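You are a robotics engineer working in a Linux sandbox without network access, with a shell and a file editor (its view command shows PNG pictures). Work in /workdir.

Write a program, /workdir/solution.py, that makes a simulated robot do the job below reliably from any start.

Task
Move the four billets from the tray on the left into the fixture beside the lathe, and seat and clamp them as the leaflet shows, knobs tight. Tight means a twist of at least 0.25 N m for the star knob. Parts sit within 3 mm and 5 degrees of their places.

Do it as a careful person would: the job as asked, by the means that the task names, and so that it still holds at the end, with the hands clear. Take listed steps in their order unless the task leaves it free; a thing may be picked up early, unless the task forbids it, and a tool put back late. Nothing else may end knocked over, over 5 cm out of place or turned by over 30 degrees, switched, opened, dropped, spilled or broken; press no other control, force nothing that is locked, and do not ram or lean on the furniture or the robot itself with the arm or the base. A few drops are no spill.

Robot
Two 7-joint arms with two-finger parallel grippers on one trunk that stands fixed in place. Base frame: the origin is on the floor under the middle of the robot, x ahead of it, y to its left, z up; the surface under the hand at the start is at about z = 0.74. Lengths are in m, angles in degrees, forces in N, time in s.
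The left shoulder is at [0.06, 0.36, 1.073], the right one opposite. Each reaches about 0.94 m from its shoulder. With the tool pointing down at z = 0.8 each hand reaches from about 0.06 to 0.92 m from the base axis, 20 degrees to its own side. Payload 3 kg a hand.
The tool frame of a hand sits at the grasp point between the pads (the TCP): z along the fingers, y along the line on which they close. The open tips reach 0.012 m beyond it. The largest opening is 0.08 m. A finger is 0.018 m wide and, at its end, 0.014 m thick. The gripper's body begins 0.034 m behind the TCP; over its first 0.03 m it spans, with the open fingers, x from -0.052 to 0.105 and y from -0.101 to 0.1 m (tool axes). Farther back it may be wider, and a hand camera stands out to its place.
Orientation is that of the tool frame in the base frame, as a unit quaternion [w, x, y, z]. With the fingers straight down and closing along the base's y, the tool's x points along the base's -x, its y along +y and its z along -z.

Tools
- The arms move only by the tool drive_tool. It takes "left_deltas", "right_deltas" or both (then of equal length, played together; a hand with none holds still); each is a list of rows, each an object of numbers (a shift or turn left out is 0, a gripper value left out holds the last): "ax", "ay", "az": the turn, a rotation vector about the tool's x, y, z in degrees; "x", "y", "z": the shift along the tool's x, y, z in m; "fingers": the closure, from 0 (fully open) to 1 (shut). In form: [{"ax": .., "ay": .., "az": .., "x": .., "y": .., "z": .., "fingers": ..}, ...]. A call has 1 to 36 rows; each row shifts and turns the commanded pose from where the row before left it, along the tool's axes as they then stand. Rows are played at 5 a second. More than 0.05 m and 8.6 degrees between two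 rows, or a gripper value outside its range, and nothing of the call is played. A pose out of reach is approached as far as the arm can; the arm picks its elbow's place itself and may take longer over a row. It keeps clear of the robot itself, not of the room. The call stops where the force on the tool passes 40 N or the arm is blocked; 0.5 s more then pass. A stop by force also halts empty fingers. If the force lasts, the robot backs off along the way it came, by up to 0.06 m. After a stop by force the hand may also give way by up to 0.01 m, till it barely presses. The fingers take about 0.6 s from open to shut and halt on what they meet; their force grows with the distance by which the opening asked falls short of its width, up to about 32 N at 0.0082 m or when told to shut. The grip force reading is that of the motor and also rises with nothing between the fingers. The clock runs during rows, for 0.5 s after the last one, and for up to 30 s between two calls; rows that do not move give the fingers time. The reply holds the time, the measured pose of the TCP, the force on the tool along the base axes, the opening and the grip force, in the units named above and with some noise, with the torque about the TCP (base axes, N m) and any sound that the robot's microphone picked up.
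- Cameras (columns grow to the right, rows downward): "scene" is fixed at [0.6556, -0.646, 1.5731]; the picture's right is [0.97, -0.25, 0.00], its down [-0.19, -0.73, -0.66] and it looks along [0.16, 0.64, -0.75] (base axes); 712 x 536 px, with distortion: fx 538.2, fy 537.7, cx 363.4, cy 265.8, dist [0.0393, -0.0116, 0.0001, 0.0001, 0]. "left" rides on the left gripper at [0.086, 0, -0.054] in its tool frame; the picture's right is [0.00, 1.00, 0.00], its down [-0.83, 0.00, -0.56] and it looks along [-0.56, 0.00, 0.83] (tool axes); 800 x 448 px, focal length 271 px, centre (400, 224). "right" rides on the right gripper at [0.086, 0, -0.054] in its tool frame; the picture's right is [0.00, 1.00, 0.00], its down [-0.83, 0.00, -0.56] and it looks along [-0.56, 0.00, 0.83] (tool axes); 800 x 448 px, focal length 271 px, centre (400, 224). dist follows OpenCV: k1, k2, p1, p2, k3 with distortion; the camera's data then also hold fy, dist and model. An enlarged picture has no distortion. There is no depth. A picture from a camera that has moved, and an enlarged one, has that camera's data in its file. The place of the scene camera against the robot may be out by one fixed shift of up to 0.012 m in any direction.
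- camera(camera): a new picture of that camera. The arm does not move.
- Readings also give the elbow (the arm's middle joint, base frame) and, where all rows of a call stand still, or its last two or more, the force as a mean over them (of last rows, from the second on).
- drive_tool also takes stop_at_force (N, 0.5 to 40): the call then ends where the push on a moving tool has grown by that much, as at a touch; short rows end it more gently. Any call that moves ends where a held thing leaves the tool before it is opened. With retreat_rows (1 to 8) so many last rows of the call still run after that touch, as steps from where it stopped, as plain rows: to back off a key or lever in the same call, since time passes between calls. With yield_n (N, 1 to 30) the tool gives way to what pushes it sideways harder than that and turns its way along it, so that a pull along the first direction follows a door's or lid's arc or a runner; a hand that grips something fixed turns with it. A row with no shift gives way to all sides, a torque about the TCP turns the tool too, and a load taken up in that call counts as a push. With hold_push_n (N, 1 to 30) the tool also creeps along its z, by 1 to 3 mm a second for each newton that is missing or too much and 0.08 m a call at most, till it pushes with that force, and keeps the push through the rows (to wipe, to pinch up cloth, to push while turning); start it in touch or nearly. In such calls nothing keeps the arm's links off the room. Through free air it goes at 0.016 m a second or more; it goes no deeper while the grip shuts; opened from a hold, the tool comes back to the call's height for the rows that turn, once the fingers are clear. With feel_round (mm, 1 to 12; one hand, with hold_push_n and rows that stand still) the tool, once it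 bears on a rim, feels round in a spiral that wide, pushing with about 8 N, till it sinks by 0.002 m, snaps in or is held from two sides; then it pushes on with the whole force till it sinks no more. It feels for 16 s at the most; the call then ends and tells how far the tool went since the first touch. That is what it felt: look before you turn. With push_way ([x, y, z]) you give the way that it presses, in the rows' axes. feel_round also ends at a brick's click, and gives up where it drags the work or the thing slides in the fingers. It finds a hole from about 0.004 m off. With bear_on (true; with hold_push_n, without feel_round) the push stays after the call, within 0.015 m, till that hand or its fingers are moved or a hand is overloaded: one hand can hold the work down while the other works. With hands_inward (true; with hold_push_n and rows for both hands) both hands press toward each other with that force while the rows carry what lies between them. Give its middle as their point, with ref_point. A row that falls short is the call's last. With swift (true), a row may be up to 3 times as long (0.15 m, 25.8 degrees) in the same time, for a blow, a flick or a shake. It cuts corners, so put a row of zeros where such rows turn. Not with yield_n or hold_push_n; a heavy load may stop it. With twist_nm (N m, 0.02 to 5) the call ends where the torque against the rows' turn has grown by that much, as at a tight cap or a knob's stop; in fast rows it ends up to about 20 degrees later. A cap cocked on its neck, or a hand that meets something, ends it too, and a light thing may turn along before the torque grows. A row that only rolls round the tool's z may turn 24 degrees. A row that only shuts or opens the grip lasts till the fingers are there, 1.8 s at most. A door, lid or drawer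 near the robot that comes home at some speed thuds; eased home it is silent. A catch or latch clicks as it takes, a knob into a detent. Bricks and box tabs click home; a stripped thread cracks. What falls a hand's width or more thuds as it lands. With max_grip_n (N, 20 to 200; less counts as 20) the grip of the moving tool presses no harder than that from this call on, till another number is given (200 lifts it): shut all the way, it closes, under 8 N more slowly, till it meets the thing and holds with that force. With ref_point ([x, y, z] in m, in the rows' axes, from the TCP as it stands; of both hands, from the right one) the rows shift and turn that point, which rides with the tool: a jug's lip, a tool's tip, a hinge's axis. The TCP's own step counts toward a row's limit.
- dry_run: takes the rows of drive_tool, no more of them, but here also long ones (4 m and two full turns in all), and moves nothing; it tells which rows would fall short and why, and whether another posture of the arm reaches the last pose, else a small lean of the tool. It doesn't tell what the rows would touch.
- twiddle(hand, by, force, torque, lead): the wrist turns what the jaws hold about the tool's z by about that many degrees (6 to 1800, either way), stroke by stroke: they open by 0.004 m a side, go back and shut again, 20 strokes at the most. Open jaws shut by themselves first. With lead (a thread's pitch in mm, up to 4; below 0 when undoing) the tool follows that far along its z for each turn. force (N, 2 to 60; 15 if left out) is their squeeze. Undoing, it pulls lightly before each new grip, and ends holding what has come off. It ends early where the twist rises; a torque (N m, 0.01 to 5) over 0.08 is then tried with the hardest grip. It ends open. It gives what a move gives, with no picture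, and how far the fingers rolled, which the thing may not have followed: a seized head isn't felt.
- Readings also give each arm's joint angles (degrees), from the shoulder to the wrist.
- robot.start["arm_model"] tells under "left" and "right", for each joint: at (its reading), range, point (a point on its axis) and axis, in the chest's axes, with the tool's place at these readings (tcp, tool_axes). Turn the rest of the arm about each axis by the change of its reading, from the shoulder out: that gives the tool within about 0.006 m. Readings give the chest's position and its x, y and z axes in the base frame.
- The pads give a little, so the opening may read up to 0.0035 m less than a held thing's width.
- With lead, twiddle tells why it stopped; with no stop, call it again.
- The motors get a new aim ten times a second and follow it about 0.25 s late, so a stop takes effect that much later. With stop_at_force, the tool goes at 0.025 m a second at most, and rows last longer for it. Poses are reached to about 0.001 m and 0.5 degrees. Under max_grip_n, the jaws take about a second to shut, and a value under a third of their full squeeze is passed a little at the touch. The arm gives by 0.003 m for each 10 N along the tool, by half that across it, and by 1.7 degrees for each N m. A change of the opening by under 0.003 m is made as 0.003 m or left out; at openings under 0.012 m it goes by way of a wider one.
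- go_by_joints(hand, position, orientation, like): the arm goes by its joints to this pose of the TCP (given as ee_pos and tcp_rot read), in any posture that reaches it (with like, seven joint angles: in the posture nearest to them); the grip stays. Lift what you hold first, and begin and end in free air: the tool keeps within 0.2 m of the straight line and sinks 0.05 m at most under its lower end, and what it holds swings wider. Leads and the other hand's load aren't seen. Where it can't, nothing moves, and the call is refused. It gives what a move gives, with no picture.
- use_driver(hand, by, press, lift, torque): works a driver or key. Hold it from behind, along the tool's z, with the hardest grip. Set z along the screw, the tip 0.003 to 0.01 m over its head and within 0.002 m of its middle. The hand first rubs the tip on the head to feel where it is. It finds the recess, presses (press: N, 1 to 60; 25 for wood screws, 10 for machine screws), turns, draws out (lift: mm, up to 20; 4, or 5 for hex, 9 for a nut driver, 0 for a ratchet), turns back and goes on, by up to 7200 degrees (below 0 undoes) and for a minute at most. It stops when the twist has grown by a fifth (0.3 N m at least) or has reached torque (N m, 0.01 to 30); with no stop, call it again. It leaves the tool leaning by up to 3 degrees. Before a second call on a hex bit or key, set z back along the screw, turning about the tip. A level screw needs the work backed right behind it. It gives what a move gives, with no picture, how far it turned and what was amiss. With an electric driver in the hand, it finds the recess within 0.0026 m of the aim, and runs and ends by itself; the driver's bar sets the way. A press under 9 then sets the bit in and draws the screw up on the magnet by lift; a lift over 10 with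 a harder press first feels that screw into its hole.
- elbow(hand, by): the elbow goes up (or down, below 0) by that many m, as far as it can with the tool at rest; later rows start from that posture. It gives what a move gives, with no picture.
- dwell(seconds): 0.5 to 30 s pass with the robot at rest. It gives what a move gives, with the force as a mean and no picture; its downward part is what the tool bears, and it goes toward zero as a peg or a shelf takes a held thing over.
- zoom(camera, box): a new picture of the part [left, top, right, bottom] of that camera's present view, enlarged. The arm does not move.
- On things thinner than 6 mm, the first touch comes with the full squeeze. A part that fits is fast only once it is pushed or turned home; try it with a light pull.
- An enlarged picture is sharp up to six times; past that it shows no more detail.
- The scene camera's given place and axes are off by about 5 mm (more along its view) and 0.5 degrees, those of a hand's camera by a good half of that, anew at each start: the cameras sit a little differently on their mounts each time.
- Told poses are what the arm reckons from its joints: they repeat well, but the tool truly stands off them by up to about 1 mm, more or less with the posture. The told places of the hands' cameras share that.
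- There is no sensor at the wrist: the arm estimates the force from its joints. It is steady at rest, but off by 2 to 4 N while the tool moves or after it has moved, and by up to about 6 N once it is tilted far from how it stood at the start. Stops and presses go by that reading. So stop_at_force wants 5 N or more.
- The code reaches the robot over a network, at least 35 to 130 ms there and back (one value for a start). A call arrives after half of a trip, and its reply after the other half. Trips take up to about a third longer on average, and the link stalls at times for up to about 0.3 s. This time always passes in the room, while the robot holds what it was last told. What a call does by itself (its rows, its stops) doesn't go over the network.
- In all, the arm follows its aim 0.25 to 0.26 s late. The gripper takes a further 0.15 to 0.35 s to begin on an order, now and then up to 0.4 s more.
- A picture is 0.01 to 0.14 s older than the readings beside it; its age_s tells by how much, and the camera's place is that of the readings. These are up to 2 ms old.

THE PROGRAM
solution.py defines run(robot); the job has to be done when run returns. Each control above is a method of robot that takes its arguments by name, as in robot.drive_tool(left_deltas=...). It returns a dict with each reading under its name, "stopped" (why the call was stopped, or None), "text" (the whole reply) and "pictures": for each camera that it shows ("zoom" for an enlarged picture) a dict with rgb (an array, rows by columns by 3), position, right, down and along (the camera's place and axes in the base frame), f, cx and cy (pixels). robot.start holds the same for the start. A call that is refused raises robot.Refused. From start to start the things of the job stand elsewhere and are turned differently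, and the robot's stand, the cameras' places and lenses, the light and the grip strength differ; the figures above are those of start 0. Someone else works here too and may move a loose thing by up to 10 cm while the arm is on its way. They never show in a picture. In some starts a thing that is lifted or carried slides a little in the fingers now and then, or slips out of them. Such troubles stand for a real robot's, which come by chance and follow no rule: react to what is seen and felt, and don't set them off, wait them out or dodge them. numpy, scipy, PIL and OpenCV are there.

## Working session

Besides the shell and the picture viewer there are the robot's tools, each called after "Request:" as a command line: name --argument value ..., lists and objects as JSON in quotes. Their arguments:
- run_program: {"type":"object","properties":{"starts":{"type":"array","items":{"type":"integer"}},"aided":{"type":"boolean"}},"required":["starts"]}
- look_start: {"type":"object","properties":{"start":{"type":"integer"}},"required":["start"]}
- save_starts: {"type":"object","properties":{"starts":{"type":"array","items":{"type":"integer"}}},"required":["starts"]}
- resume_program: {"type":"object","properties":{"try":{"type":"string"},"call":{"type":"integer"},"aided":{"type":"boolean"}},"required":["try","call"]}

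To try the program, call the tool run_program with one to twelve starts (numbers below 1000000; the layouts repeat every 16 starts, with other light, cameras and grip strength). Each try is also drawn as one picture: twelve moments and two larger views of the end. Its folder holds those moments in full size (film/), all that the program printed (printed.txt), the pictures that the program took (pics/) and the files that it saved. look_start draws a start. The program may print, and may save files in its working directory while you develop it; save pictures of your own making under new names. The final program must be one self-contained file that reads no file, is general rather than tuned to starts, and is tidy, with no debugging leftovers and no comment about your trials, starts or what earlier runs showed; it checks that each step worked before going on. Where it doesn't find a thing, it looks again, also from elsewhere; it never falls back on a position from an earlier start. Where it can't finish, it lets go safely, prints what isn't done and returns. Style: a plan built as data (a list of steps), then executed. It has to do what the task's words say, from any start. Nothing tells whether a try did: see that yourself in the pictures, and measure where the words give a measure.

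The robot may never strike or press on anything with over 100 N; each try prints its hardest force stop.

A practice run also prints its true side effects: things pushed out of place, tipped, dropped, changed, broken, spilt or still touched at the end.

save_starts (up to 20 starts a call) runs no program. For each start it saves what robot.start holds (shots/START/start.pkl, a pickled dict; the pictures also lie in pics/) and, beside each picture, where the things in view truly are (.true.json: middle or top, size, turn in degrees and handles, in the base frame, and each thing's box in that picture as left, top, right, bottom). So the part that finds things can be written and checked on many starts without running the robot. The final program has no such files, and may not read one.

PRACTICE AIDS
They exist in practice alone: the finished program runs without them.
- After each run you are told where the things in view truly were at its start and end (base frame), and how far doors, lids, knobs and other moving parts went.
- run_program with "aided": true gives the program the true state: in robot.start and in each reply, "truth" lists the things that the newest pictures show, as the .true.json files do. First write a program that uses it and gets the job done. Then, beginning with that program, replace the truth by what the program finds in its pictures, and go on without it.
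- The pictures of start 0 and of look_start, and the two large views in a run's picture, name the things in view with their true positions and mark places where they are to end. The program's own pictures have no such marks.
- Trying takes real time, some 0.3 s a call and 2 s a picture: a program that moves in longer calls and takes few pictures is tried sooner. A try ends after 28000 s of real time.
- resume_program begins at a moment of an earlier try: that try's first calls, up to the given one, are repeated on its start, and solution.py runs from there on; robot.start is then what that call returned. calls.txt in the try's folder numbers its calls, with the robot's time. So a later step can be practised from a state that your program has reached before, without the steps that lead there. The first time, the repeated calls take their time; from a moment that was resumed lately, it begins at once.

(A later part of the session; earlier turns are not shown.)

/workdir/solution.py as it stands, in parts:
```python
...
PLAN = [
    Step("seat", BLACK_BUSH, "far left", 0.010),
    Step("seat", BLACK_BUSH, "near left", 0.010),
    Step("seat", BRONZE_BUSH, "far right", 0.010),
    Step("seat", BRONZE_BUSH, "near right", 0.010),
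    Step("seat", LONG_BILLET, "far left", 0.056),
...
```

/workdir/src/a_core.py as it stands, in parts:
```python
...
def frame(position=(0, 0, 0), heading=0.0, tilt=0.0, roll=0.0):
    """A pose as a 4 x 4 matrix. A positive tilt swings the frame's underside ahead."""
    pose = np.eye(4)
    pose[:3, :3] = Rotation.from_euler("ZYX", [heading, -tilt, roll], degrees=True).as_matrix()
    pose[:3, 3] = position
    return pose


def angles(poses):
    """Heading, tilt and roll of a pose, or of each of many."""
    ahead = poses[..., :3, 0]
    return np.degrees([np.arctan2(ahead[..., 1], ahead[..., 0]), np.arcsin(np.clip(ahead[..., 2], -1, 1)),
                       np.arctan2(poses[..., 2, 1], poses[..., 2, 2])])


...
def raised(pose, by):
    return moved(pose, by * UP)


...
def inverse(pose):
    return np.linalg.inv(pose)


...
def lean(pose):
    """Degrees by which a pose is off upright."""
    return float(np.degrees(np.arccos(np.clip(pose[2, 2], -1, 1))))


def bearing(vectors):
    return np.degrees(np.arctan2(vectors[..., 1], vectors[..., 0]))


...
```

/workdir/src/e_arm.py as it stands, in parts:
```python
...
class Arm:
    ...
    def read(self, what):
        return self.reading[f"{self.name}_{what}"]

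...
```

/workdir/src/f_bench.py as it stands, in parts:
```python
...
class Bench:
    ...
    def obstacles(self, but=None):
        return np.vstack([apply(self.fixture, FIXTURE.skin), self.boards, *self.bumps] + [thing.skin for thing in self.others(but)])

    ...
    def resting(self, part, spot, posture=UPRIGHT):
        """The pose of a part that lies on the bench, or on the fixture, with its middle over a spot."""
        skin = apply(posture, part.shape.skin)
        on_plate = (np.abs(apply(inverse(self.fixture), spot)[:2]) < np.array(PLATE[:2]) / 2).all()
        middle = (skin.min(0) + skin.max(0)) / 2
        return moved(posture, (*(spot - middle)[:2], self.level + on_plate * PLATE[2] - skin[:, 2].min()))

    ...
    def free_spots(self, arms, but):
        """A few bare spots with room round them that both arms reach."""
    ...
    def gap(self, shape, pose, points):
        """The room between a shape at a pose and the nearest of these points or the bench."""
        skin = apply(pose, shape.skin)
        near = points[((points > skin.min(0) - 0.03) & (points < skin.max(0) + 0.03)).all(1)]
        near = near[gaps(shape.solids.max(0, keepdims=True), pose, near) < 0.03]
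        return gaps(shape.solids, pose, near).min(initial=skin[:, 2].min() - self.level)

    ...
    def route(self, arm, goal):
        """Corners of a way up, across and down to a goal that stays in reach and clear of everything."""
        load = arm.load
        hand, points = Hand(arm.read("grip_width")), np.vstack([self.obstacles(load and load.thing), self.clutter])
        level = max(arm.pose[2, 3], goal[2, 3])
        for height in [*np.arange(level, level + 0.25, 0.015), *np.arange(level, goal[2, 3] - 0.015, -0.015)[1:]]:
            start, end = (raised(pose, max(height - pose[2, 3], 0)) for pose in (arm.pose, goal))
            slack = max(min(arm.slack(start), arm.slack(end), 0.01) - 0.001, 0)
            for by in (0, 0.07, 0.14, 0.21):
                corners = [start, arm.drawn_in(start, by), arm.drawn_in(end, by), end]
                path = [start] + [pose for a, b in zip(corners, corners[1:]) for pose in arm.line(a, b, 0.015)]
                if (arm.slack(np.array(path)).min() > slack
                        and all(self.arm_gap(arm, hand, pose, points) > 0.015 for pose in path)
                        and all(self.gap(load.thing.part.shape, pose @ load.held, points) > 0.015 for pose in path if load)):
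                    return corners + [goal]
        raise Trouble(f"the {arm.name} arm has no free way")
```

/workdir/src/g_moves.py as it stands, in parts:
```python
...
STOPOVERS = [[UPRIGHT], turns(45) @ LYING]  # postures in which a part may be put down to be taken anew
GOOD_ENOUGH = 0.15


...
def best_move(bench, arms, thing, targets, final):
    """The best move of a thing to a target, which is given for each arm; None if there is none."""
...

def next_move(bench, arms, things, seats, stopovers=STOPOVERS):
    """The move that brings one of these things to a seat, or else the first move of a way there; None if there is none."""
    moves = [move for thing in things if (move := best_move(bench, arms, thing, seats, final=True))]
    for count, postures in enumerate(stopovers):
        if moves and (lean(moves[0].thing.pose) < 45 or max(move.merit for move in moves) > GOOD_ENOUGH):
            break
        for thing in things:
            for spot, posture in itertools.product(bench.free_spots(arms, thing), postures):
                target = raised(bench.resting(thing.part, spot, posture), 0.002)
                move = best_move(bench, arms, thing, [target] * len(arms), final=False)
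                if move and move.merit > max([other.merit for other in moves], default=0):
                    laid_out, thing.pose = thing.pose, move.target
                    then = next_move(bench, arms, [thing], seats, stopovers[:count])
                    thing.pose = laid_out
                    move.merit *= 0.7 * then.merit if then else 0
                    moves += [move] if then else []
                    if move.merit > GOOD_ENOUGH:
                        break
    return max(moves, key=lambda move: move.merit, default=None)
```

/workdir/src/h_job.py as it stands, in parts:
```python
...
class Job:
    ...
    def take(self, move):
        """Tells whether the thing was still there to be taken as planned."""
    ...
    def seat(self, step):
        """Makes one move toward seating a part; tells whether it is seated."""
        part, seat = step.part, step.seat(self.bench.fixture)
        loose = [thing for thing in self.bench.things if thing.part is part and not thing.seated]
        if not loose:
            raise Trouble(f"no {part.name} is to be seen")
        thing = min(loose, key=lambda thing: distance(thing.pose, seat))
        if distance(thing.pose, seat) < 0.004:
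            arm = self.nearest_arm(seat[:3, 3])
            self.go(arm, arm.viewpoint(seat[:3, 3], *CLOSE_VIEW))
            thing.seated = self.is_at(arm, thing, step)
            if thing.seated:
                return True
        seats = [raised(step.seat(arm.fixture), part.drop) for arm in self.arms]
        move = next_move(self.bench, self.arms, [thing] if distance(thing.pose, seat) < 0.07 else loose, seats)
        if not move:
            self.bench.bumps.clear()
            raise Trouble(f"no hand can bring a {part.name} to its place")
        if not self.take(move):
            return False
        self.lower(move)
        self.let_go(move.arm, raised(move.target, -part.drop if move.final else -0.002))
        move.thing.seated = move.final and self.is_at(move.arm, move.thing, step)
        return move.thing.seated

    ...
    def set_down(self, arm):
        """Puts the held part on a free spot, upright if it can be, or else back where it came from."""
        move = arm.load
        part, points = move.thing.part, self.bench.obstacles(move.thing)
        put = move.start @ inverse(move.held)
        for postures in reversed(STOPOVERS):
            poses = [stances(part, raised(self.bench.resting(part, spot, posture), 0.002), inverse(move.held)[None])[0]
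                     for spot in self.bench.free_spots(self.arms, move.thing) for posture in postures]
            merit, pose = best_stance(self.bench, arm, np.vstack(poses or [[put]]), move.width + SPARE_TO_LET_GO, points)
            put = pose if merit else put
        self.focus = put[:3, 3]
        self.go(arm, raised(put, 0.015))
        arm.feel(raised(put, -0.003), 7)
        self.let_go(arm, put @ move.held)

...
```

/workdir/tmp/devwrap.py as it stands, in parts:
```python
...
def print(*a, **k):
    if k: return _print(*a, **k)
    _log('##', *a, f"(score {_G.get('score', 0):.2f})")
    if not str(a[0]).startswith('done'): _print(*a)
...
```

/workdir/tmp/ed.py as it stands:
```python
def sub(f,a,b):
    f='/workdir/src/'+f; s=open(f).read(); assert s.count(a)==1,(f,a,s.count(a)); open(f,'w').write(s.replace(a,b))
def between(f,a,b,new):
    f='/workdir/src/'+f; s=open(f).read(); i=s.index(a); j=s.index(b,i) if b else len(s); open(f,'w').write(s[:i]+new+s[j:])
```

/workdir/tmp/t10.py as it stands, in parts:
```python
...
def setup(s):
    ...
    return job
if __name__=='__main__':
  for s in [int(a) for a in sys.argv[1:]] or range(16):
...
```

```bash
cd /workdir && python - <<'EOF'
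exec(open('/workdir/tmp/ed.py').read())
sub('f_bench.py','level = max(arm.pose[2, 3], goal[2, 3])','low, high = sorted((arm.pose[2, 3], goal[2, 3]))')
sub('f_bench.py','np.arange(level, level + 0.25, 0.015), *np.arange(level, goal[2, 3] - 0.015, -0.015)[1:]','np.arange(high, high + 0.25, 0.015), *np.arange(high - 0.015, low - 0.015, -0.015)')
between('g_moves.py','def next_move',None,'''def next_move(bench, arms, things, seats, stopovers=STOPOVERS):
    """The move that brings one of these things to a seat, or else the first move of a way there; None if there is none."""
    best = max((best_move(bench, arms, thing, seats, final=True) for thing in things), key=merit_of)
    for count, postures in enumerate(stopovers):
        if best and (best.merit > GOOD_ENOUGH or count and lean(best.start) < 45):
            break
        for thing in things:
            for spot, posture in itertools.product(bench.free_spots(arms, thing), postures):
                target = raised(bench.resting(thing.part, spot, posture), SET_DOWN_GAP)
                move = best_move(bench, arms, thing, [target] * len(arms), final=False)
                if DETOUR * merit_of(move) > merit_of(best):
                    laid_out, thing.pose = thing.pose, move.target
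                    then = next_move(bench, arms, [thing], seats, stopovers[:count])
                    thing.pose = laid_out
                    move.merit *= DETOUR * merit_of(then)
                    best = max(best, move, key=merit_of)
                    if merit_of(then) > GOOD_ENOUGH and move.merit > DETOUR * GOOD_ENOUGH ** count:
                        break
    return best


def merit_of(move):
    return move.merit if move else 0.0


''')
sub('g_moves.py','''                    if merit_of(then) > GOOD_ENOUGH and move.merit > DETOUR * GOOD_ENOUGH ** count:
                        break
''','''                    if move.merit > DETOUR * GOOD_ENOUGH:
                        break
''')
sub('g_moves.py','GOOD_ENOUGH = 0.15\n','''SET_DOWN_GAP = 0.002
GOOD_ENOUGH, DETOUR = 0.12, 0.35  # the merit that ends the search for a better way, and what a stopover leaves of it
''')
sub('h_job.py','-part.drop if move.final else -0.002','-part.drop if move.final else -SET_DOWN_GAP')
sub('h_job.py','posture), 0.002), inverse','posture), SET_DOWN_GAP), inverse')
EOF
python tmp/t10.py 1 4 11 12 13 2>&1 | tail -30
cat > tmp/t12.py <<'EOF'
# righting plans for fallen parts at random places
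exec(open('/workdir/tmp/t10.py').read().split("if __name__")[0])
rng=np.random.default_rng(int(sys.argv[1]))
for step in [PLAN[i] for i in map(int,sys.argv[2].split(','))]:
  for posture in step.part.falls:
    for k in range(int(sys.argv[3])):
        job=setup(rng.choice([0,1,3,6,9,12])); b=job.bench; job.w=0
        for s in PLAN[:PLAN.index(step)]:
            if s.action=='seat':
                t=next(t for t in b.things if t.part is s.part and not t.seated); t.pose=s.seat(b.fixture); t.seated=True
        loose=[t for t in b.things if t.part is step.part and not t.seated]
        th=loose[0]
        for t in loose[1:]: b.things.remove(t)
        while True:
            spot=th.pose[:3,3]+[*rng.normal(0,.035,2),0]
            pose=b.resting(th.part,spot,frame(heading=rng.uniform(0,360))@posture)
            if b.gap(th.part.shape,raised(pose,.004),np.vstack([b.obstacles(th),b.clutter]))>0.002 and pose[2,3]<.83: break
        th.pose=pose; out=[]; take=job.take
        def tk(m):
            job.w=m.width; pick=m.start@inverse(m.held); put=m.target@inverse(m.held)
            out.append(f"{m.arm.name[0]}{'' if m.final else '*'}{m.merit:.2f} w{m.width*1000:.0f} {angles(pick)[1]:.0f}>{angles(put)[1]:.0f};")
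            return take(m)
        job.take=tk; t=time.time()
        try:
            for k in range(5):
                if job.seat(step): break
            else: out.append('LOOP')
        except Trouble as e: out.append(f'<{e}>')
        print(step.place,step.part.name[:11],f'lean {lean(posture):.0f}',spot[:2].round(2),f'h{bearing(pose[:3,2]):.0f}',*out,f'{time.time()-t:.0f}s',flush=True)
EOF
python tmp/t12.py 0 1,2,4,6,10,12 3
```

```text
1 12 r0.08/18 l0.30/8 r0.24/12 l*0.04/34 r0.50/-0 l0.52/22 l0.83/0 l*0.20/0 r0.69/10 l0.69/12 r0.07/8 r0.05/0 r0.72/8 r0.81/0 rows 1427 42 s
4 12 r0.08/18 l0.49/0 r0.29/10 l0.07/-44 l0.52/22 l0.83/0 l*0.20/0 r0.69/10 l0.69/12 r0.06/8 r0.04/22 r0.72/8 r0.80/0 rows 1358 38 s
11 12 r0.08/18 l0.31/6 r0.29/10 l0.04/-42 l0.51/22 l0.82/0 l*0.20/0 r0.69/10 l0.68/12 r0.67/8 r0.05/0 r0.72/8 r0.81/0 rows 1388 40 s
12 12 r0.08/18 l0.43/0 r0.22/14 l*0.06/34 r0.49/-0 l0.51/22 l0.82/0 l*0.20/0 r0.69/10 l0.68/12 r0.07/8 r0.04/24 r0.72/8 r0.81/0 rows 1478 46 s
13 12 r0.08/18 l0.49/0 r0.21/14 l0.07/-44 l0.51/22 l0.82/0 l*0.20/0 r0.69/10 l0.68/12 r0.06/8 r0.03/24 r0.72/8 r0.81/0 rows 1315 36 s
near left black seat  lean 78 [0.8  0.15] h-174 l*0.06 w52 26>-52; l0.49 w52 -0>0; 43s
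near left black seat  lean 78 [0.8  0.17] h38 l*0.02 w44 -6>6; r0.09 w52 -46>44; 156s
near left black seat  lean 78 [0.81 0.05] h-168 <no hand can bring a black seat bush to its place> 6s
near left black seat  lean 90 [0.79 0.17] h-28 l*0.03 w52 0>0; l0.09 w52 -46>44; 131s
Still running in the background as job /tmp/bash_jobs.1000/970d1af6fa09 (pid 3625).
```

```bash
cd /workdir; ls; ls src; wc -l src/*; cat /tmp/bash_jobs.1000/970d1af6fa09/stdout | tail -30; ls /tmp/bash_jobs.1000/970d1af6fa09; ps aux | grep python | head
```

```text
build.sh
pics
runs
shots
solution.py
src
start0
tmp
a_core.py
b_shapes.py
c_plan.py
d_vision.py
e_arm.py
f_bench.py
g_moves.py
h_job.py
   87 src/a_core.py
  143 src/b_shapes.py
   95 src/c_plan.py
  168 src/d_vision.py
  179 src/e_arm.py
  189 src/f_bench.py
   84 src/g_moves.py
  289 src/h_job.py
 1234 total
1 12 r0.08/18 l0.30/8 r0.24/12 l*0.04/34 r0.50/-0 l0.52/22 l0.83/0 l*0.20/0 r0.69/10 l0.69/12 r0.07/8 r0.05/0 r0.72/8 r0.81/0 rows 1427 42 s
4 12 r0.08/18 l0.49/0 r0.29/10 l0.07/-44 l0.52/22 l0.83/0 l*0.20/0 r0.69/10 l0.69/12 r0.06/8 r0.04/22 r0.72/8 r0.80/0 rows 1358 38 s
11 12 r0.08/18 l0.31/6 r0.29/10 l0.04/-42 l0.51/22 l0.82/0 l*0.20/0 r0.69/10 l0.68/12 r0.67/8 r0.05/0 r0.72/8 r0.81/0 rows 1388 40 s
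12 12 r0.08/18 l0.43/0 r0.22/14 l*0.06/34 r0.49/-0 l0.51/22 l0.82/0 l*0.20/0 r0.69/10 l0.68/12 r0.07/8 r0.04/24 r0.72/8 r0.81/0 rows 1478 46 s
13 12 r0.08/18 l0.49/0 r0.21/14 l0.07/-44 l0.51/22 l0.82/0 l*0.20/0 r0.69/10 l0.68/12 r0.06/8 r0.03/24 r0.72/8 r0.81/0 rows 1315 36 s
near left black seat  lean 78 [0.8  0.15] h-174 l*0.06 w52 26>-52; l0.49 w52 -0>0; 43s
near left black seat  lean 78 [0.8  0.17] h38 l*0.02 w44 -6>6; r0.09 w52 -46>44; 156s
near left black seat  lean 78 [0.81 0.05] h-168 <no hand can bring a black seat bush to its place> 6s
near left black seat  lean 90 [0.79 0.17] h-28 l*0.03 w52 0>0; l0.09 w52 -46>44; 131s
near left black seat  lean 90 [0.84 0.13] h179 l0.07 w52 30>-60; 74s
pid
stderr
stdout
waiter
agent     3661  0.0  0.0   4320  2664 ?        S    06:16   0:00 grep python
```

```bash
cd /workdir; cat src/a_core.py src/b_shapes.py src/c_plan.py
```

```text
import itertools
from dataclasses import dataclass

import cv2
import numpy as np
from scipy.optimize import least_squares
from scipy.spatial.transform import Rotation


class Trouble(Exception):
    """An attempt did not work; the scene has to be looked at again."""


# ---------------------------------------------------------------- poses

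UP = np.array([0.0, 0.0, 1.0])


def frame(position=(0, 0, 0), heading=0.0, tilt=0.0, roll=0.0):
    """A pose as a 4 x 4 matrix. A positive tilt swings the frame's underside ahead."""
    pose = np.eye(4)
    pose[:3, :3] = Rotation.from_euler("ZYX", [heading, -tilt, roll], degrees=True).as_matrix()
    pose[:3, 3] = position
    return pose


def angles(poses):
    """Heading, tilt and roll of a pose, or of each of many."""
    ahead = poses[..., :3, 0]
    return np.degrees([np.arctan2(ahead[..., 1], ahead[..., 0]), np.arcsin(np.clip(ahead[..., 2], -1, 1)),
                       np.arctan2(poses[..., 2, 1], poses[..., 2, 2])])


def moved(pose, shift=(0, 0, 0), turn=(0, 0, 0)):
    """A pose after a shift and a turn (a rotation vector in degrees) about its own origin."""
    result = pose.copy()
    result[:3, :3] = Rotation.from_rotvec(turn, degrees=True).as_matrix() @ pose[:3, :3]
    result[:3, 3] += shift
    return result


def raised(pose, by):
    return moved(pose, by * UP)


def apply(pose, points):
    return np.asarray(points) @ pose[:3, :3].T + pose[:3, 3]


def inverse(pose):
    return np.linalg.inv(pose)


def unit(vectors):
    return vectors / np.linalg.norm(vectors, axis=-1, keepdims=True)


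def distance(a, b):
    return float(np.linalg.norm(a[:3, 3] - b[:3, 3]))


def lean(pose):
    """Degrees by which a pose is off upright."""
    return float(np.degrees(np.arccos(np.clip(pose[2, 2], -1, 1))))


def bearing(vectors):
    return np.degrees(np.arctan2(vectors[..., 1], vectors[..., 0]))


def wrapped(angle, period=360.0):
    return (angle + period / 2) % period - period / 2


def steps(reach, step):
    """Values from minus to plus a reach."""
    return np.arange(-round(reach / step), round(reach / step) + 1) * step


def grid(xs, ys, zs=(0.0,)):
    return np.array(list(itertools.product(xs, ys, zs)))


def first(pair):
    return pair[0]


# ---------------------------------------------------------------- solids
# A convex solid is given by how far it reaches along each of these directions.

FACETS = unit(np.array([way for way in itertools.product((-1, 0, 1), repeat=3) if any(way)]))


def hull(points):
    return (points @ FACETS.T).max(-2)


def gaps(solids, pose, points):
    """Distance of each point from the nearest of the solids, which stand at a pose."""
    reach = apply(inverse(pose), points) @ FACETS.T
    return (reach[:, None] - solids).max(2).min(1)


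def hidden(solids, pose, eye, points):
    """Which points the solids, standing at a pose, hide from an eye."""
    reach = apply(inverse(pose), np.vstack([eye, points])) @ FACETS.T
    way = reach[0] - reach[1:] + 1e-12
    cut = (solids[:, None] - reach[1:]) / way
    return (np.where(way < 0, cut, 0).max(2) < np.where(way > 0, cut, 1).min(2)).any(0)


# ---------------------------------------------------------------- shapes

def ring(radius, count=36):
    turn = np.arange(count) * 2 * np.pi / count
    return np.c_[np.cos(turn), np.sin(turn), np.zeros(count)] * np.reshape(radius, (-1, 1))


def polygon(corners, spacing):
    """An outline through corners (x, y) that are listed anticlockwise."""
    corners = np.c_[corners, np.zeros(len(corners))]
    return np.vstack([np.linspace(a, b, int(np.linalg.norm(b - a) / spacing) + 1, endpoint=False)
                      for a, b in zip(corners, np.roll(corners, -1, 0))])


def slab(length, width, corner, spacing):
    """The outline of a rectangle with its corners cut off."""
    x, y = length / 2, width / 2
    half = np.array([(x - corner, -y), (x, corner - y), (x, y - corner), (x - corner, y)])
    return polygon(np.vstack([half, -half]), spacing)


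class Tier:
    """An outline (or a mere axis), swept along a profile of (outset, height) corners in mm from the top down."""

    def __init__(self, profile, outline=None, at=(0, 0, 0), solid=True):
        self.axis = np.array(at) if outline is None else None
        outline = (ring(1e-6) if outline is None else outline) + at
        ahead = np.roll(outline, -1, 0)
        along, middle = unit(ahead - outline), (ahead + outline) / 2
        outward = np.cross(along, UP)
        profile = np.array(profile) / 1000
        rims = [middle + outset * outward + height * UP for outset, height in profile]
        faces = [unit(out * UP - rise * outward) for out, rise in np.diff(profile, axis=0)]
        self.creases = np.vstack([np.stack([rim, along, above, below], 1)
                                  for rim, above, below in zip(rims[1:], faces, faces[1:])])
        widest = profile[profile[:, 0] == profile[:, 0].max()]
        self.barrel = (widest[0, 0], widest[0, 1], widest[-1, 1]) if solid and self.axis is not None else None
        self.solid = hull(np.vstack(rims)) if solid else None
        self.skin = np.vstack([np.stack([a + (b - a) * (k + 0.5) / count, face], 1)[::2]
                               for a, b, face in zip(rims, rims[1:], faces)
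                               for count in [int(np.linalg.norm(b[0] - a[0]) / 0.008) + 1] for k in range(count)])

    def edges(self, eye):
        """Points and directions of the creases and outlines that are turned toward an eye."""
        points, along, above, below = self.creases.transpose(1, 0, 2)
        facing = np.maximum(((eye - points) * above).sum(1), ((eye - points) * below).sum(1)) > 0
        points, along = points[facing], along[facing]
        if self.barrel:
            radius, top, bottom = self.barrel
            toward = (eye - self.axis) * [1, 1, 0]
            near = radius / np.linalg.norm(toward)
            if near < 1:
                heights = np.arange(top - 0.001, bottom, -0.002)
                sides = [self.axis + radius * (near * unit(toward) + side * np.cross(UP, unit(toward)))
                         for side in np.sqrt(1 - near ** 2) * np.array([1, -1])]
                lines = np.array([side + height * UP for side in sides for height in heights])
                points, along = np.vstack([points, lines]), np.vstack([along, np.tile(UP, (len(lines), 1))])
        return points, along


class Shape:
    """A rigid thing made of tiers; its origin is the middle of its top face."""

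    def __init__(self, *tiers):
        self.tiers = tiers
        self.solids = np.array([tier.solid for tier in tiers if tier.solid is not None])
        self.skin, self.normals = np.vstack([tier.skin for tier in tiers if tier.solid is not None]).transpose(1, 0, 2)

    def edges(self, pose, eye):
        """Points and directions, in the shape's own frame, of the edges that an eye can see."""
        eye = apply(inverse(pose), eye)
        found = []
        for tier in self.tiers:
            points, along = tier.edges(eye)
            cores = [other.solid - (0.003 if other is tier else 0.0003) for other in self.tiers if other.solid is not None]
            seen = ~hidden(np.array(cores), np.eye(4), eye, points)
            found.append(np.stack([points[seen], along[seen]]))
        return np.concatenate(found, 1)


def hole(radius, at=(0, 0, 0)):
    return Tier([(radius, -1), (radius, 0), (radius + 1, 0)], at=at, solid=False)


def bush(bore):
    return Shape(Tier([(bore, -5), (bore, -1.5), (bore + 1.5, 0), (25, 0), (26, -1), (26, -10), (22, -10)]),
                 Tier([(22, -10), (22, -27), (21, -28), (bore, -28), (bore, -23)]))


def billet(radius, length):
    end = [(7, -5), (7, -1), (8, 0), (radius - 1, 0), (radius, -1)]
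    return Shape(Tier(end + [(outset, -length - height) for outset, height in reversed(end)]))


def strap():
    return Shape(Tier([(-11, 0), (0, 0), (0, -14), (-11, -14)], slab(0.128, 0.024, 0.004, 0.004)),
                 Tier([(4.4, -5), (4.4, -1), (5.4, 0), (7, 0)], solid=False),
                 *[Tier([(6, -14), (6, -21), (0, -21)], at=(x, 0, 0)) for x in (-0.048, 0.048)])


def knob():
    star = ring(0.0185 + 0.0015 * np.sin(np.arange(48) * np.pi / 4), 48)
    return Shape(Tier([(-12, 0), (0, 0), (0, -15), (-6, -15)], star), hole(4.4),
                 Tier([(11, -15), (11, -27), (4.4, -27), (4.4, -22)]))


POCKETS = {"far left": (0.048, 0.05), "near left": (-0.048, 0.05),
           "far right": (0.048, -0.05), "near right": (-0.048, -0.05)}
STUDS = {"left": (0.0, 0.05, 0.083), "right": (0.0, -0.05, 0.0705)}
PLATE = (0.180, 0.210, 0.030)
ARROW = np.array([(-0.086, -0.012), (-0.066, 0.0), (-0.086, 0.012)])
FIXTURE = Shape(
    Tier([(-80, 0), (0, 0), (0, -30)], slab(*PLATE[:2], 0.008, 0.005)),
    Tier([(-1, 0), (0, 0), (1, 0)], polygon(ARROW, 0.002), solid=False),
    *[Tier([(22.3, -5), (22.3, -1), (23.3, 0), (25, 0)], at=(*at, 0), solid=False) for at in POCKETS.values()],
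    *[hole(6.5, at) for at in grid((-0.022, 0.022), (-0.092, 0.092))],
    *[Tier([(0, 0), (4, 0), (4, -1000 * at[2])], at=at) for at in STUDS.values()])


# ---------------------------------------------------------------- the parts and the plan

class Grip:
    """A width between the jaws, and the hand's poses on a part at every tilt about the line on which they close."""

    def __init__(self, width, depth, roll=0):
        self.width, self.depth = width, depth
        self.holds = np.array([frame((0, 0, -depth), roll=roll) @ frame(tilt=tilt) for tilt in range(-180, 180, 2)])


@dataclass(eq=False)
class Part:
    name: str
    shape: Shape
    colour: tuple  # ranges of hue, saturation and value
    grips: tuple  # the usual one first
    turns: np.ndarray  # those that leave it the same to the jaws
    period: int  # degrees of turn after which it looks the same; 0 if it is round
    travel: float  # from first meeting its place to being seated
    drop: float  # it is let go this far above its seat
    stands: tuple  # how far above the bench it may be, as laid out first
    falls: tuple  # postures in which it may lie after a fall


def turns(spacing):
    return np.array([frame(heading=heading) for heading in range(0, 360, spacing)])


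BLACK = ((-180, 180), (0.0, 1.0), (0.0, 0.34))
BRONZE = ((18, 41), (0.45, 1.0), (0.15, 3.0))
BRASS = ((35, 75), (0.43, 1.0), (0.15, 3.0))
RED = ((-20, 16), (0.4, 1.0), (0.25, 3.0))
PALE = ((-180, 180), (0.0, 0.22), (0.32, 3.0))
WOOD = np.array([0.50, 0.445, 0.335])
UPRIGHT, ASLANT, LYING, INVERTED = (frame(tilt=tilt) for tilt in (0, 78, 90, 180))


def bush_part(name, bore, colour):
    return Part(name, bush(bore), colour, (Grip(0.052, -0.002), Grip(0.044, 0.028)), turns(15), period=0,
                travel=0.018, drop=0.004, stands=(0.0,), falls=(ASLANT, LYING, INVERTED))


def billet_part(name, radius, length, colour):
    width, middle = radius / 500, length / 2000
    grips = Grip(width, 0.008), Grip(width, middle), Grip(2 * middle, middle, roll=90)
    end_for_end = np.vstack([turns(15), frame((0, 0, -2 * middle), tilt=180) @ turns(15)])
    return Part(name, billet(radius, length), colour, grips, end_for_end, period=0,
                travel=0.029, drop=0.001, stands=(0.002,), falls=(LYING, ASLANT))


BLACK_BUSH = bush_part("black seat bush", 18.3, BLACK)
BRONZE_BUSH = bush_part("bronze seat bush", 15.3, BRONZE)
LONG_BILLET = billet_part("long aluminium billet", 18, 75, PALE)
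SHORT_BILLET = billet_part("short brass billet", 15, 62, BRASS)
STRAP = Part("strap clamp", strap(), BLACK, (Grip(0.024, 0.005),), turns(180), period=180,
             travel=0.027, drop=0.001, stands=(0.009, 0.0, 0.015), falls=tuple(frame(roll=roll) for roll in (49, 90, 180)))
KNOB = Part("star knob", knob(), RED, (Grip(0.038, 0.006), Grip(0.022, 0.031)), turns(30), period=60,
            travel=0.0055, drop=0.0, stands=(0.0,), falls=(LYING, LYING @ frame(heading=30), INVERTED))
PARTS = (KNOB, BRONZE_BUSH, BLACK_BUSH, SHORT_BILLET, LONG_BILLET, STRAP)


@dataclass
class Step:
    action: str
    part: Part
    place: str
    height: float  # of the part's top face above the fixture's plate, once the step is done

    def __str__(self):
        return f"{self.action} the {self.place} {self.part.name}"

    def seat(self, fixture):
        return fixture @ frame((*{**POCKETS, **STUDS}[self.place][:2], self.height))


PLAN = [
    Step("seat", BLACK_BUSH, "far left", 0.010),
    Step("seat", BLACK_BUSH, "near left", 0.010),
    Step("seat", BRONZE_BUSH, "far right", 0.010),
    Step("seat", BRONZE_BUSH, "near right", 0.010),
    Step("seat", LONG_BILLET, "far left", 0.056),
    Step("seat", LONG_BILLET, "near left", 0.056),
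    Step("seat", SHORT_BILLET, "far right", 0.043),
    Step("seat", SHORT_BILLET, "near right", 0.043),
    Step("seat", STRAP, "left", 0.0705),
    Step("seat", STRAP, "right", 0.0575),
    Step("seat", KNOB, "left", 0.1045),
    Step("tighten", KNOB, "left", 0.0975),
    Step("seat", KNOB, "right", 0.092),
    Step("tighten", KNOB, "right", 0.0845),
]
THREAD_PITCH = 1.25
TWISTS = [0.45] * 6 + [0.38, 0.38, 0.32, 0.32]  # N m, one for each go; the lesser ones are for jaws that slip
```

```bash
kill -- -$(cat /tmp/bash_jobs.1000/970d1af6fa09/pid); cd /workdir; cat src/d_vision.py src/e_arm.py
```

```text
# ---------------------------------------------------------------- seeing

FAINT = 0.25  # the least slope of the root of brightness, per pixel, that counts as an edge
LIKELY = 0.56  # the least likeness at which a thing counts as seen
CHANCE = 0.35  # the likeness that wrong poses get by chance
PATCH = 0.0015
FIXTURE_SPREAD, MOUNT_SPREAD = [0.01, 0.01, 0.01, 0, 0, 3], [0.004, 0.004, 0.004, 1, 1, 1]


class Picture:
    """A hand camera's picture. Screens are (solids, pose) pairs that may hide what is looked for."""

    def __init__(self, shot, mount, balance, screen):
        self.told = frame(shot["position"])
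        axes = np.transpose([shot["right"], shot["down"], shot["along"]])
        self.told[:3, :3] = Rotation.from_matrix(axes).as_matrix()
        self.mount, self.balance, self.screen = mount, balance, screen
        self.focal, self.centre = float(shot["f"]), np.float32([shot["cx"], shot["cy"]]) - 0.5
        self.rgb = cv2.GaussianBlur(np.float32(shot["rgb"]), (0, 0), 0.8)
        across, down = (cv2.Scharr(np.sqrt(self.rgb + 4), -1, k, 1 - k, scale=1 / 32) for k in (1, 0))
        moments = np.stack([across ** 2 - down ** 2, 2 * across * down, across ** 2 + down ** 2], 2).sum(3)
        moments = cv2.GaussianBlur(moments, (0, 0), 1.0)
        self.grain = moments[..., :2] / (moments[..., 2:] + FAINT ** 2)

    @property
    def eye(self):
        return (self.told @ self.mount)[:3, 3]

    def project(self, points, shifts=None):
        """The pixels of points; with shifts, a row of them for each shift."""
        camera = self.told @ self.mount
        local = (points - camera[:3, 3]) @ camera[:3, :3]
        if shifts is not None:
            local = np.float32(local) + np.float32(shifts @ camera[:3, :3])[:, None]
        return self.centre + self.focal * local[..., :2] / np.maximum(local[..., 2:], 1e-3)

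    def shows(self, points, screens):
        pixels = self.project(points)
        seen = ((pixels > 2) & (pixels < np.array(self.rgb.shape[1::-1]) - 3)).all(1)
        for solids, pose in [self.screen, *screens]:
            seen[seen] = ~hidden(solids + 0.0015, pose, self.eye, points[seen])
        return seen

    @staticmethod
    def sample(image, pixels):
        shaped = np.float32(pixels).reshape(-1, pixels.shape[-2], 2)
        return cv2.remap(image, shaped, None, cv2.INTER_LINEAR).reshape(*pixels.shape[:-1], -1)

    def colours(self, points):
        return self.sample(self.rgb, self.project(points)) * self.balance

    def has(self, colour, points):
        """At which points the picture has a colour."""
        hsv = cv2.cvtColor(np.float32(self.colours(points)).reshape(1, -1, 3), cv2.COLOR_RGB2HSV).reshape(points.shape)
        hsv[..., 0] = wrapped(hsv[..., 0])
        low, high = np.transpose(colour)
        return ((hsv >= low) & (hsv <= high)).all(-1)

    def edges(self, shape, pose, screens):
        """The shape's edge points that should show, one to a patch of pixels, and their normals in the picture."""
        points, along = shape.edges(pose, self.eye)
        seen = self.shows(apply(pose, points), screens)
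        points, along = points[seen & (seen.mean() > 0.3)], along[seen & (seen.mean() > 0.3)]
        pixels = self.project(apply(pose, points))
        run = self.project(apply(pose, points + 1e-4 * along)) - pixels
        patch = self.focal * PATCH / np.linalg.norm(pose[:3, 3] - self.eye)
        _, apart = np.unique(pixels // patch @ [1, 10000], return_index=True)
        return points[apart], unit(run[apart, ::-1] * [1, -1])

    def agreement(self, shape, pose, screens, shifts=np.zeros((1, 3)), most=1000):
        """For each shift of the pose, from 0 to 1, how well the picture's edges run along the shape's at each point."""
        points, normals = self.edges(shape, pose, screens)
        if not len(points):
            return None
        some = slice(None, None, len(points) // most + 1)
        grain = self.sample(self.grain, self.project(apply(pose, points[some]), shifts))
        across, down = np.float32(normals[some].T)
        return np.maximum(grain[..., 0] * (across ** 2 - down ** 2) + grain[..., 1] * (2 * across * down), 0)

    def match(self, shape, pose, screens, window):
        """Pairs the shape's edge points with the picture's edges within a window (m) of them."""
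        points, normals = self.edges(shape, pose, screens)
        if not len(points):
            return points, normals, normals
        scale = self.focal / np.linalg.norm(pose[:3, 3] - self.eye)
        span = max(window * scale, 1.5)
        offsets = steps(span + 1, 0.5)
        pixels = self.project(apply(pose, points))
        tones = self.sample(self.rgb, pixels[:, None] + offsets[:, None] * normals[:, None])
        tones /= 2 * np.sqrt(tones.mean(1, keepdims=True) + 4)
        slope = np.linalg.norm(tones[:, 2:] - tones[:, :-2], axis=2)
        before, peak, after, offsets = slope[:, :-2], slope[:, 1:-1], slope[:, 2:], offsets[2:-2]
        merit = peak / (peak + 3 * FAINT) * np.exp(-(offsets / span) ** 2)
        merit *= (peak > before) & (peak >= after) & (peak > FAINT)
        rows = np.flatnonzero(merit.max(1) > 0)
        best = (rows, merit[rows].argmax(1))
        offset = offsets[best[1]] + (before[best] - after[best]) / (before[best] + after[best] - 2 * peak[best]) / 4
        return points[rows], pixels[rows] + offset[:, None] * normals[rows], normals[rows] / scale


def likeness(pictures, shape, pose, screens):
    """How like the shape the pictures that show its pose are, from 0 to 1; None if none does."""
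    scores = [each.mean() for picture in pictures if (each := picture.agreement(shape, pose, screens)) is not None]
    return float(np.mean(scores)) if scores else None


def fit(pictures, shape, pose, screens, spread, windows=(0.002, 0.0012, 0.0008, 0.0005), axes=np.eye(3)):
    """The pose at which a shape fits the pictures best. The spread tells how far its shift (m) along the axes and its
    turn (degrees) about them may be off; with six more values the mount of the pictures' camera is corrected too."""
    mount = pictures[0].mount

    def suppose(values):
        change = values * spread
        for picture in pictures if len(spread) > 6 else ():
            picture.mount = mount @ moved(np.eye(4), change[6:9], change[9:])
        return moved(pose, axes @ change[:3], axes @ change[3:6])

    def misses(values):
        guess = suppose(values)
        return np.concatenate([values] + [((picture.project(apply(guess, points)) - pixels) * normals).sum(1) / 0.0005
                                          for picture, (points, pixels, normals) in zip(pictures, matches)])

    values = np.zeros(len(spread))
    for window in windows:
        matches = [picture.match(shape, suppose(values), screens, window) for picture in pictures]
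        values = least_squares(misses, values, bounds=(-1, 1), loss="cauchy", f_scale=window / 0.0015, max_nfev=6).x
    return suppose(values)


def locate(picture, shape, poses, shifts, screens, spread, axes=np.eye(3)):
    """Tries every shift of every pose and fits the most promising; gives the likeness and the pose
    of the one that explains the most edges."""
    def best_shift(pose, shifts):
        each = picture.agreement(shape, pose, screens, shifts)
        evidence = [-np.inf] if each is None else (each - CHANCE).sum(1)
        return max(evidence), moved(pose, shifts[np.argmax(evidence)])

    guesses = sorted((best_shift(pose, shifts @ axes.T) for pose in poses), key=first, reverse=True)[:3]
    fits = [best_shift(fit([picture], shape, pose, screens, spread, axes=axes), np.zeros((1, 3))) for _, pose in guesses]
    _, pose = max(fits, key=first, default=(0, np.eye(4)))
    return likeness([picture], shape, pose, screens) or 0.0, pose


def find_fixture(picture, height):
    """Tries the fixture's shape round each small red patch that may be its arrow; None if it fits nowhere."""
    xs, ys = picture.eye[0] + steps(0.5, 0.003), picture.eye[1] + steps(0.5, 0.003)
    cells = grid(xs, ys, [height]).reshape(len(xs), len(ys), 3)
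    red = np.uint8(picture.has(RED, cells))
    _, _, sizes, middles = cv2.connectedComponentsWithStats(red)
    arrow = frame((*ARROW.mean(0), 0))
    poses = [frame(cells[round(row), round(column)], heading) @ inverse(arrow)
             for size, (column, row) in zip(sizes[1:, 4], middles[1:]) if 8 < size < 60 for heading in range(0, 360, 3)]
    score, pose = locate(picture, FIXTURE, poses, grid(*[steps(0.004, 0.002)] * 2), [], FIXTURE_SPREAD)
    return pose if score > LIKELY else None


def reconcile(pictures, rough):
    """The fixture's pose on which one camera's pictures agree, once its mount is corrected in them."""
    shifts = grid(*[steps(0.018, 0.002)] * 2, steps(0.012, 0.004))
    apart = [(picture, *locate(picture, FIXTURE, [rough], shifts, [], FIXTURE_SPREAD)) for picture in pictures]
    rows = [np.c_[np.eye(3), -picture.told[:3, :3], pose[:3, 3] - rough[:3, 3]] for picture, score, pose in apart if score > LIKELY]
    system = np.vstack(rows + [0.1 * np.eye(6, 7)])
    errors = np.linalg.lstsq(system[:, :6], system[:, 6], rcond=None)[0]
    pictures[0].mount = frame(errors[3:])
    return fit(pictures, FIXTURE, moved(rough, errors[:3]), [], FIXTURE_SPREAD + MOUNT_SPREAD,
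               (0.004, 0.003, 0.002, 0.001, 0.001))


# ---------------------------------------------------------------- arms
# Hand poses use the tool frame turned over: z runs up the wrist and the camera looks toward x.

FLIP = np.diag([-1.0, 1.0, -1.0, 1.0])
OPENING = 0.08
CAMERA, SIGHT = np.array([-0.086, 0, 0.054]), np.array([0.56, 0, -0.83])
SPIRAL = [0.0005 * np.sqrt(k) * np.array([np.cos(2.4 * k), np.sin(2.4 * k), 0]) for k in range(24)]
WRIST_BACK, WRIST_ASIDE, WRIST_RADIUS, ARM_LENGTH = 0.207, 0.088, 0.06, 0.7193


class Hand:
    """The room that a hand takes up at an opening."""

    BODY = [  # x, y and z ranges
        ((-0.0185, 0.0185), (-0.103, 0.103), (0.035, 0.115)),
        ((-0.032, 0.032), (-0.032, 0.032), (0.094, 0.115)),  # flange
        ((-0.060, 0.060), (-0.085, 0.085), (0.112, 0.200)),  # last link
        ((0.018, 0.053), (-0.017, 0.017), (0.046, 0.084)),  # box opposite the camera
        ((-0.060, -0.030), (-0.007, 0.007), (0.079, 0.102)),  # camera stalk
        ((-0.090, -0.060), (-0.007, 0.007), (0.068, 0.092)),
        ((-0.112, -0.075), (-0.014, 0.014), (0.049, 0.085)),  # camera
    ]
    FINGER = [  # y counts outward from the pad's face
        ((-0.0095, 0.0095), (0.000, 0.015), (-0.0108, 0.009)),
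        ((-0.0105, 0.0105), (0.004, 0.022), (0.009, 0.018)),
        ((-0.0110, 0.0110), (0.008, 0.027), (0.018, 0.036)),
    ]

    def __init__(self, opening):
        fingers = [(xs, side * (opening / 2 + np.array(ys)), zs) for xs, ys, zs in self.FINGER for side in (1, -1)]
        corners = np.array([grid(*box) for box in fingers + self.BODY])
        self.solids, self.skin = hull(corners), np.vstack(corners)
        self.in_view = self.solids[:len(fingers) + 1]


class Arm:
    """Moves one arm through absolute hand poses and takes its camera's pictures."""

    def __init__(self, robot, name):
        self.robot, self.name, self.reading = robot, name, robot.start
        self.side = 1 if name == "left" else -1
        model = robot.start["arm_model"][name]
        self.shoulder = np.add(robot.start["chest position"], model["point"][1])
        self.middle = self.side * np.mean(model["range"][6])
        self.rest = frame(self.shoulder + (0.42, 0.08 * self.side, -0.03))
        self.pose = self.measured()
        self.mount, self.balance = np.eye(4), np.full(3, 1 / 255)
        self.fixture = None  # as this arm reckons it
        self.load = None  # the move whose thing is in the jaws

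    def read(self, what):
        return self.reading[f"{self.name}_{what}"]

    def measured(self):
        pose = frame(self.read("ee_pos"))
        pose[:3, :3] = Rotation.from_quat(np.roll(self.read("tcp_rot"), -1)).as_matrix()
        return pose @ FLIP

    def picture(self, shot):
        return Picture(shot, self.mount, self.balance, (Hand(self.read("grip_width")).in_view, self.measured()))

    def look(self):
        return self.picture(self.robot.camera(camera=self.name)["pictures"][self.name])

    def wrist(self, poses):
        """Where the wrist is when the arm reaches for a pose as directly as it can."""
        up = poses[..., :3, 2]
        behind = poses[..., :3, 3] + WRIST_BACK * up
        aside = behind - self.shoulder
        return behind - WRIST_ASIDE * unit(aside - (aside * up).sum(-1, keepdims=True) * up)

    def slack(self, poses):
        """The reach that is left at a pose."""
        return ARM_LENGTH - np.linalg.norm(self.wrist(poses) - self.shoulder, axis=-1)

    def twist(self, poses):
        """Degrees between the last joint at a pose and the middle of its range."""
        return wrapped(bearing(poses[..., :3, 0]) - bearing(poses[..., :3, 3] - self.shoulder) - self.middle)

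    def comfort(self, poses):
        """From 0 to 1: how easily the arm takes up a pose."""
        _, tilt, roll = angles(poses)
        outward = unit((poses[..., :3, 3] - self.shoulder) * [1, 1, 0])
        twist = abs(self.twist(poses)) + np.degrees(abs(np.cross(poses[..., :3, 2], outward)[..., 2]))
        ease = np.minimum(np.sqrt(np.maximum(self.slack(poses), 0) / 0.025), (158 - twist) / 40).clip(0, 1)
        return ease * (abs(roll) < 12) * (-62 < tilt) * (tilt < 46) * (1 - abs(tilt) / 150 - twist / 1500)

    def drawn_in(self, pose, by):
        return moved(pose, by * unit((self.shoulder - pose[:3, 3]) * [1, 1, 0]))

    def viewpoint(self, target, away, swing, tilt):
        """A pose from which the camera looks at a target, as far as the arm reaches."""
        pose = frame((0, 0, 0), bearing(target - self.shoulder) + swing * self.side, tilt)
        pose[:3, 3] = target - apply(pose, CAMERA + away * SIGHT)
        while self.slack(pose) < 0.03:
            pose = self.drawn_in(pose, 0.01)
        return pose

    def line(self, start, goal, shift, turn=8.0):
        """Poses from start to goal, so far apart at most, turning the way that the wrist allows."""
        before, after = angles(start), angles(goal)
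        swing = self.twist(goal) - self.twist(start)
        after[0] = before[0] + swing + wrapped(after[0] - before[0] - swing)
        way = goal[:3, 3] - start[:3, 3]
        count = int(np.ceil(max(np.linalg.norm(way) / shift, np.linalg.norm(after - before) / turn, 1e-6)))
        return [frame(start[:3, 3] + way * share, *(before + (after - before) * share))
                for share in np.arange(1, count + 1) / count]

    def drive(self, rows, **options):
        self.reading = self.robot.drive_tool(**{f"{self.name}_deltas": rows}, **options)
        return self.reading["stopped"]

    def follow(self, poses, **options):
        """Plays the poses; tells why the arm stopped short, if it did."""
        for begin in range(0, len(poses), 36):
            batch, rows = poses[begin:begin + 36], []
            for before, after in zip([self.pose] + batch, batch):
                step = FLIP @ inverse(before) @ after @ FLIP
                turn = Rotation.from_matrix(step[:3, :3]).as_rotvec(degrees=True)
                rows.append(dict(zip(("x", "y", "z", "ax", "ay", "az"), map(float, [*step[:3, 3], *turn]))))
            stopped = self.drive(rows, **options)
            self.pose = self.measured() if stopped else batch[-1]
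            if stopped:
                return stopped
        return None

    def travel(self, *legs):
        """Goes through free air to one pose after another, each at its speed, easing off at each."""
        poses, before = [], self.pose
        for corner, speed in legs:
            if not np.allclose(before, corner, atol=1e-5):
                leg = self.line(before, corner, speed / 5)
                poses += leg[:-1] + self.line(([before] + leg)[-2], corner, speed / 10, 4.0) + [corner]
                before = corner
        stopped = self.follow(poses)
        if stopped or distance(self.pose, self.measured()) > 0.008:
            self.pose = self.measured()
            raise Trouble(f"the {self.name} arm did not get there: {stopped or 'it fell short'}")

    def settle(self, goal):
        """Takes up a nearby pose as exactly as the arm can."""
        for _ in range(3):
            self.travel((goal, 0.03))
            miss = inverse(self.pose) @ self.measured()
            turn = Rotation.from_matrix(miss[:3, :3]).as_rotvec(degrees=True)
            if np.linalg.norm(miss[:3, 3]) < 0.0004 and np.linalg.norm(turn) < 0.35:
                return
            self.pose = self.pose @ moved(np.eye(4), 0.7 * miss[:3, 3], 0.7 * turn)

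    def feel(self, goal, force):
        """Goes slowly toward a pose until it meets this force; gives the way that is left."""
        self.follow(self.line(self.pose, goal, 0.004), stop_at_force=force)
        return distance(self.measured(), goal)

    def ease_down(self, goal):
        """Lowers the hand in short steps and feels round where the held part catches; tells whether it got there."""
        aside = np.zeros(3)
        for pose in self.line(self.pose, goal, 0.0025):
            for probe in SPIRAL:
                if self.follow([moved(pose, aside + probe)]):
                    return False
                if self.measured()[2, 3] < max(pose[2, 3] + 0.0015, goal[2, 3] + 0.0025):
                    aside += probe
                    break
            else:
                return False
        return True

    def set_fingers(self, opening):
        self.drive([{"fingers": float(np.clip(1 - opening / OPENING, 0, 1))}] * 2)
        return self.read("grip_width")

    def twiddle(self, degrees, twist):
        """Turns a knob down its thread; tells whether it met the twist."""
        self.reading = self.robot.twiddle(hand=self.name, by=degrees, force=60, torque=twist, lead=THREAD_PITCH)
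        self.pose = self.measured()
        return "torque asked" in (self.reading["stopped"] or "")
```

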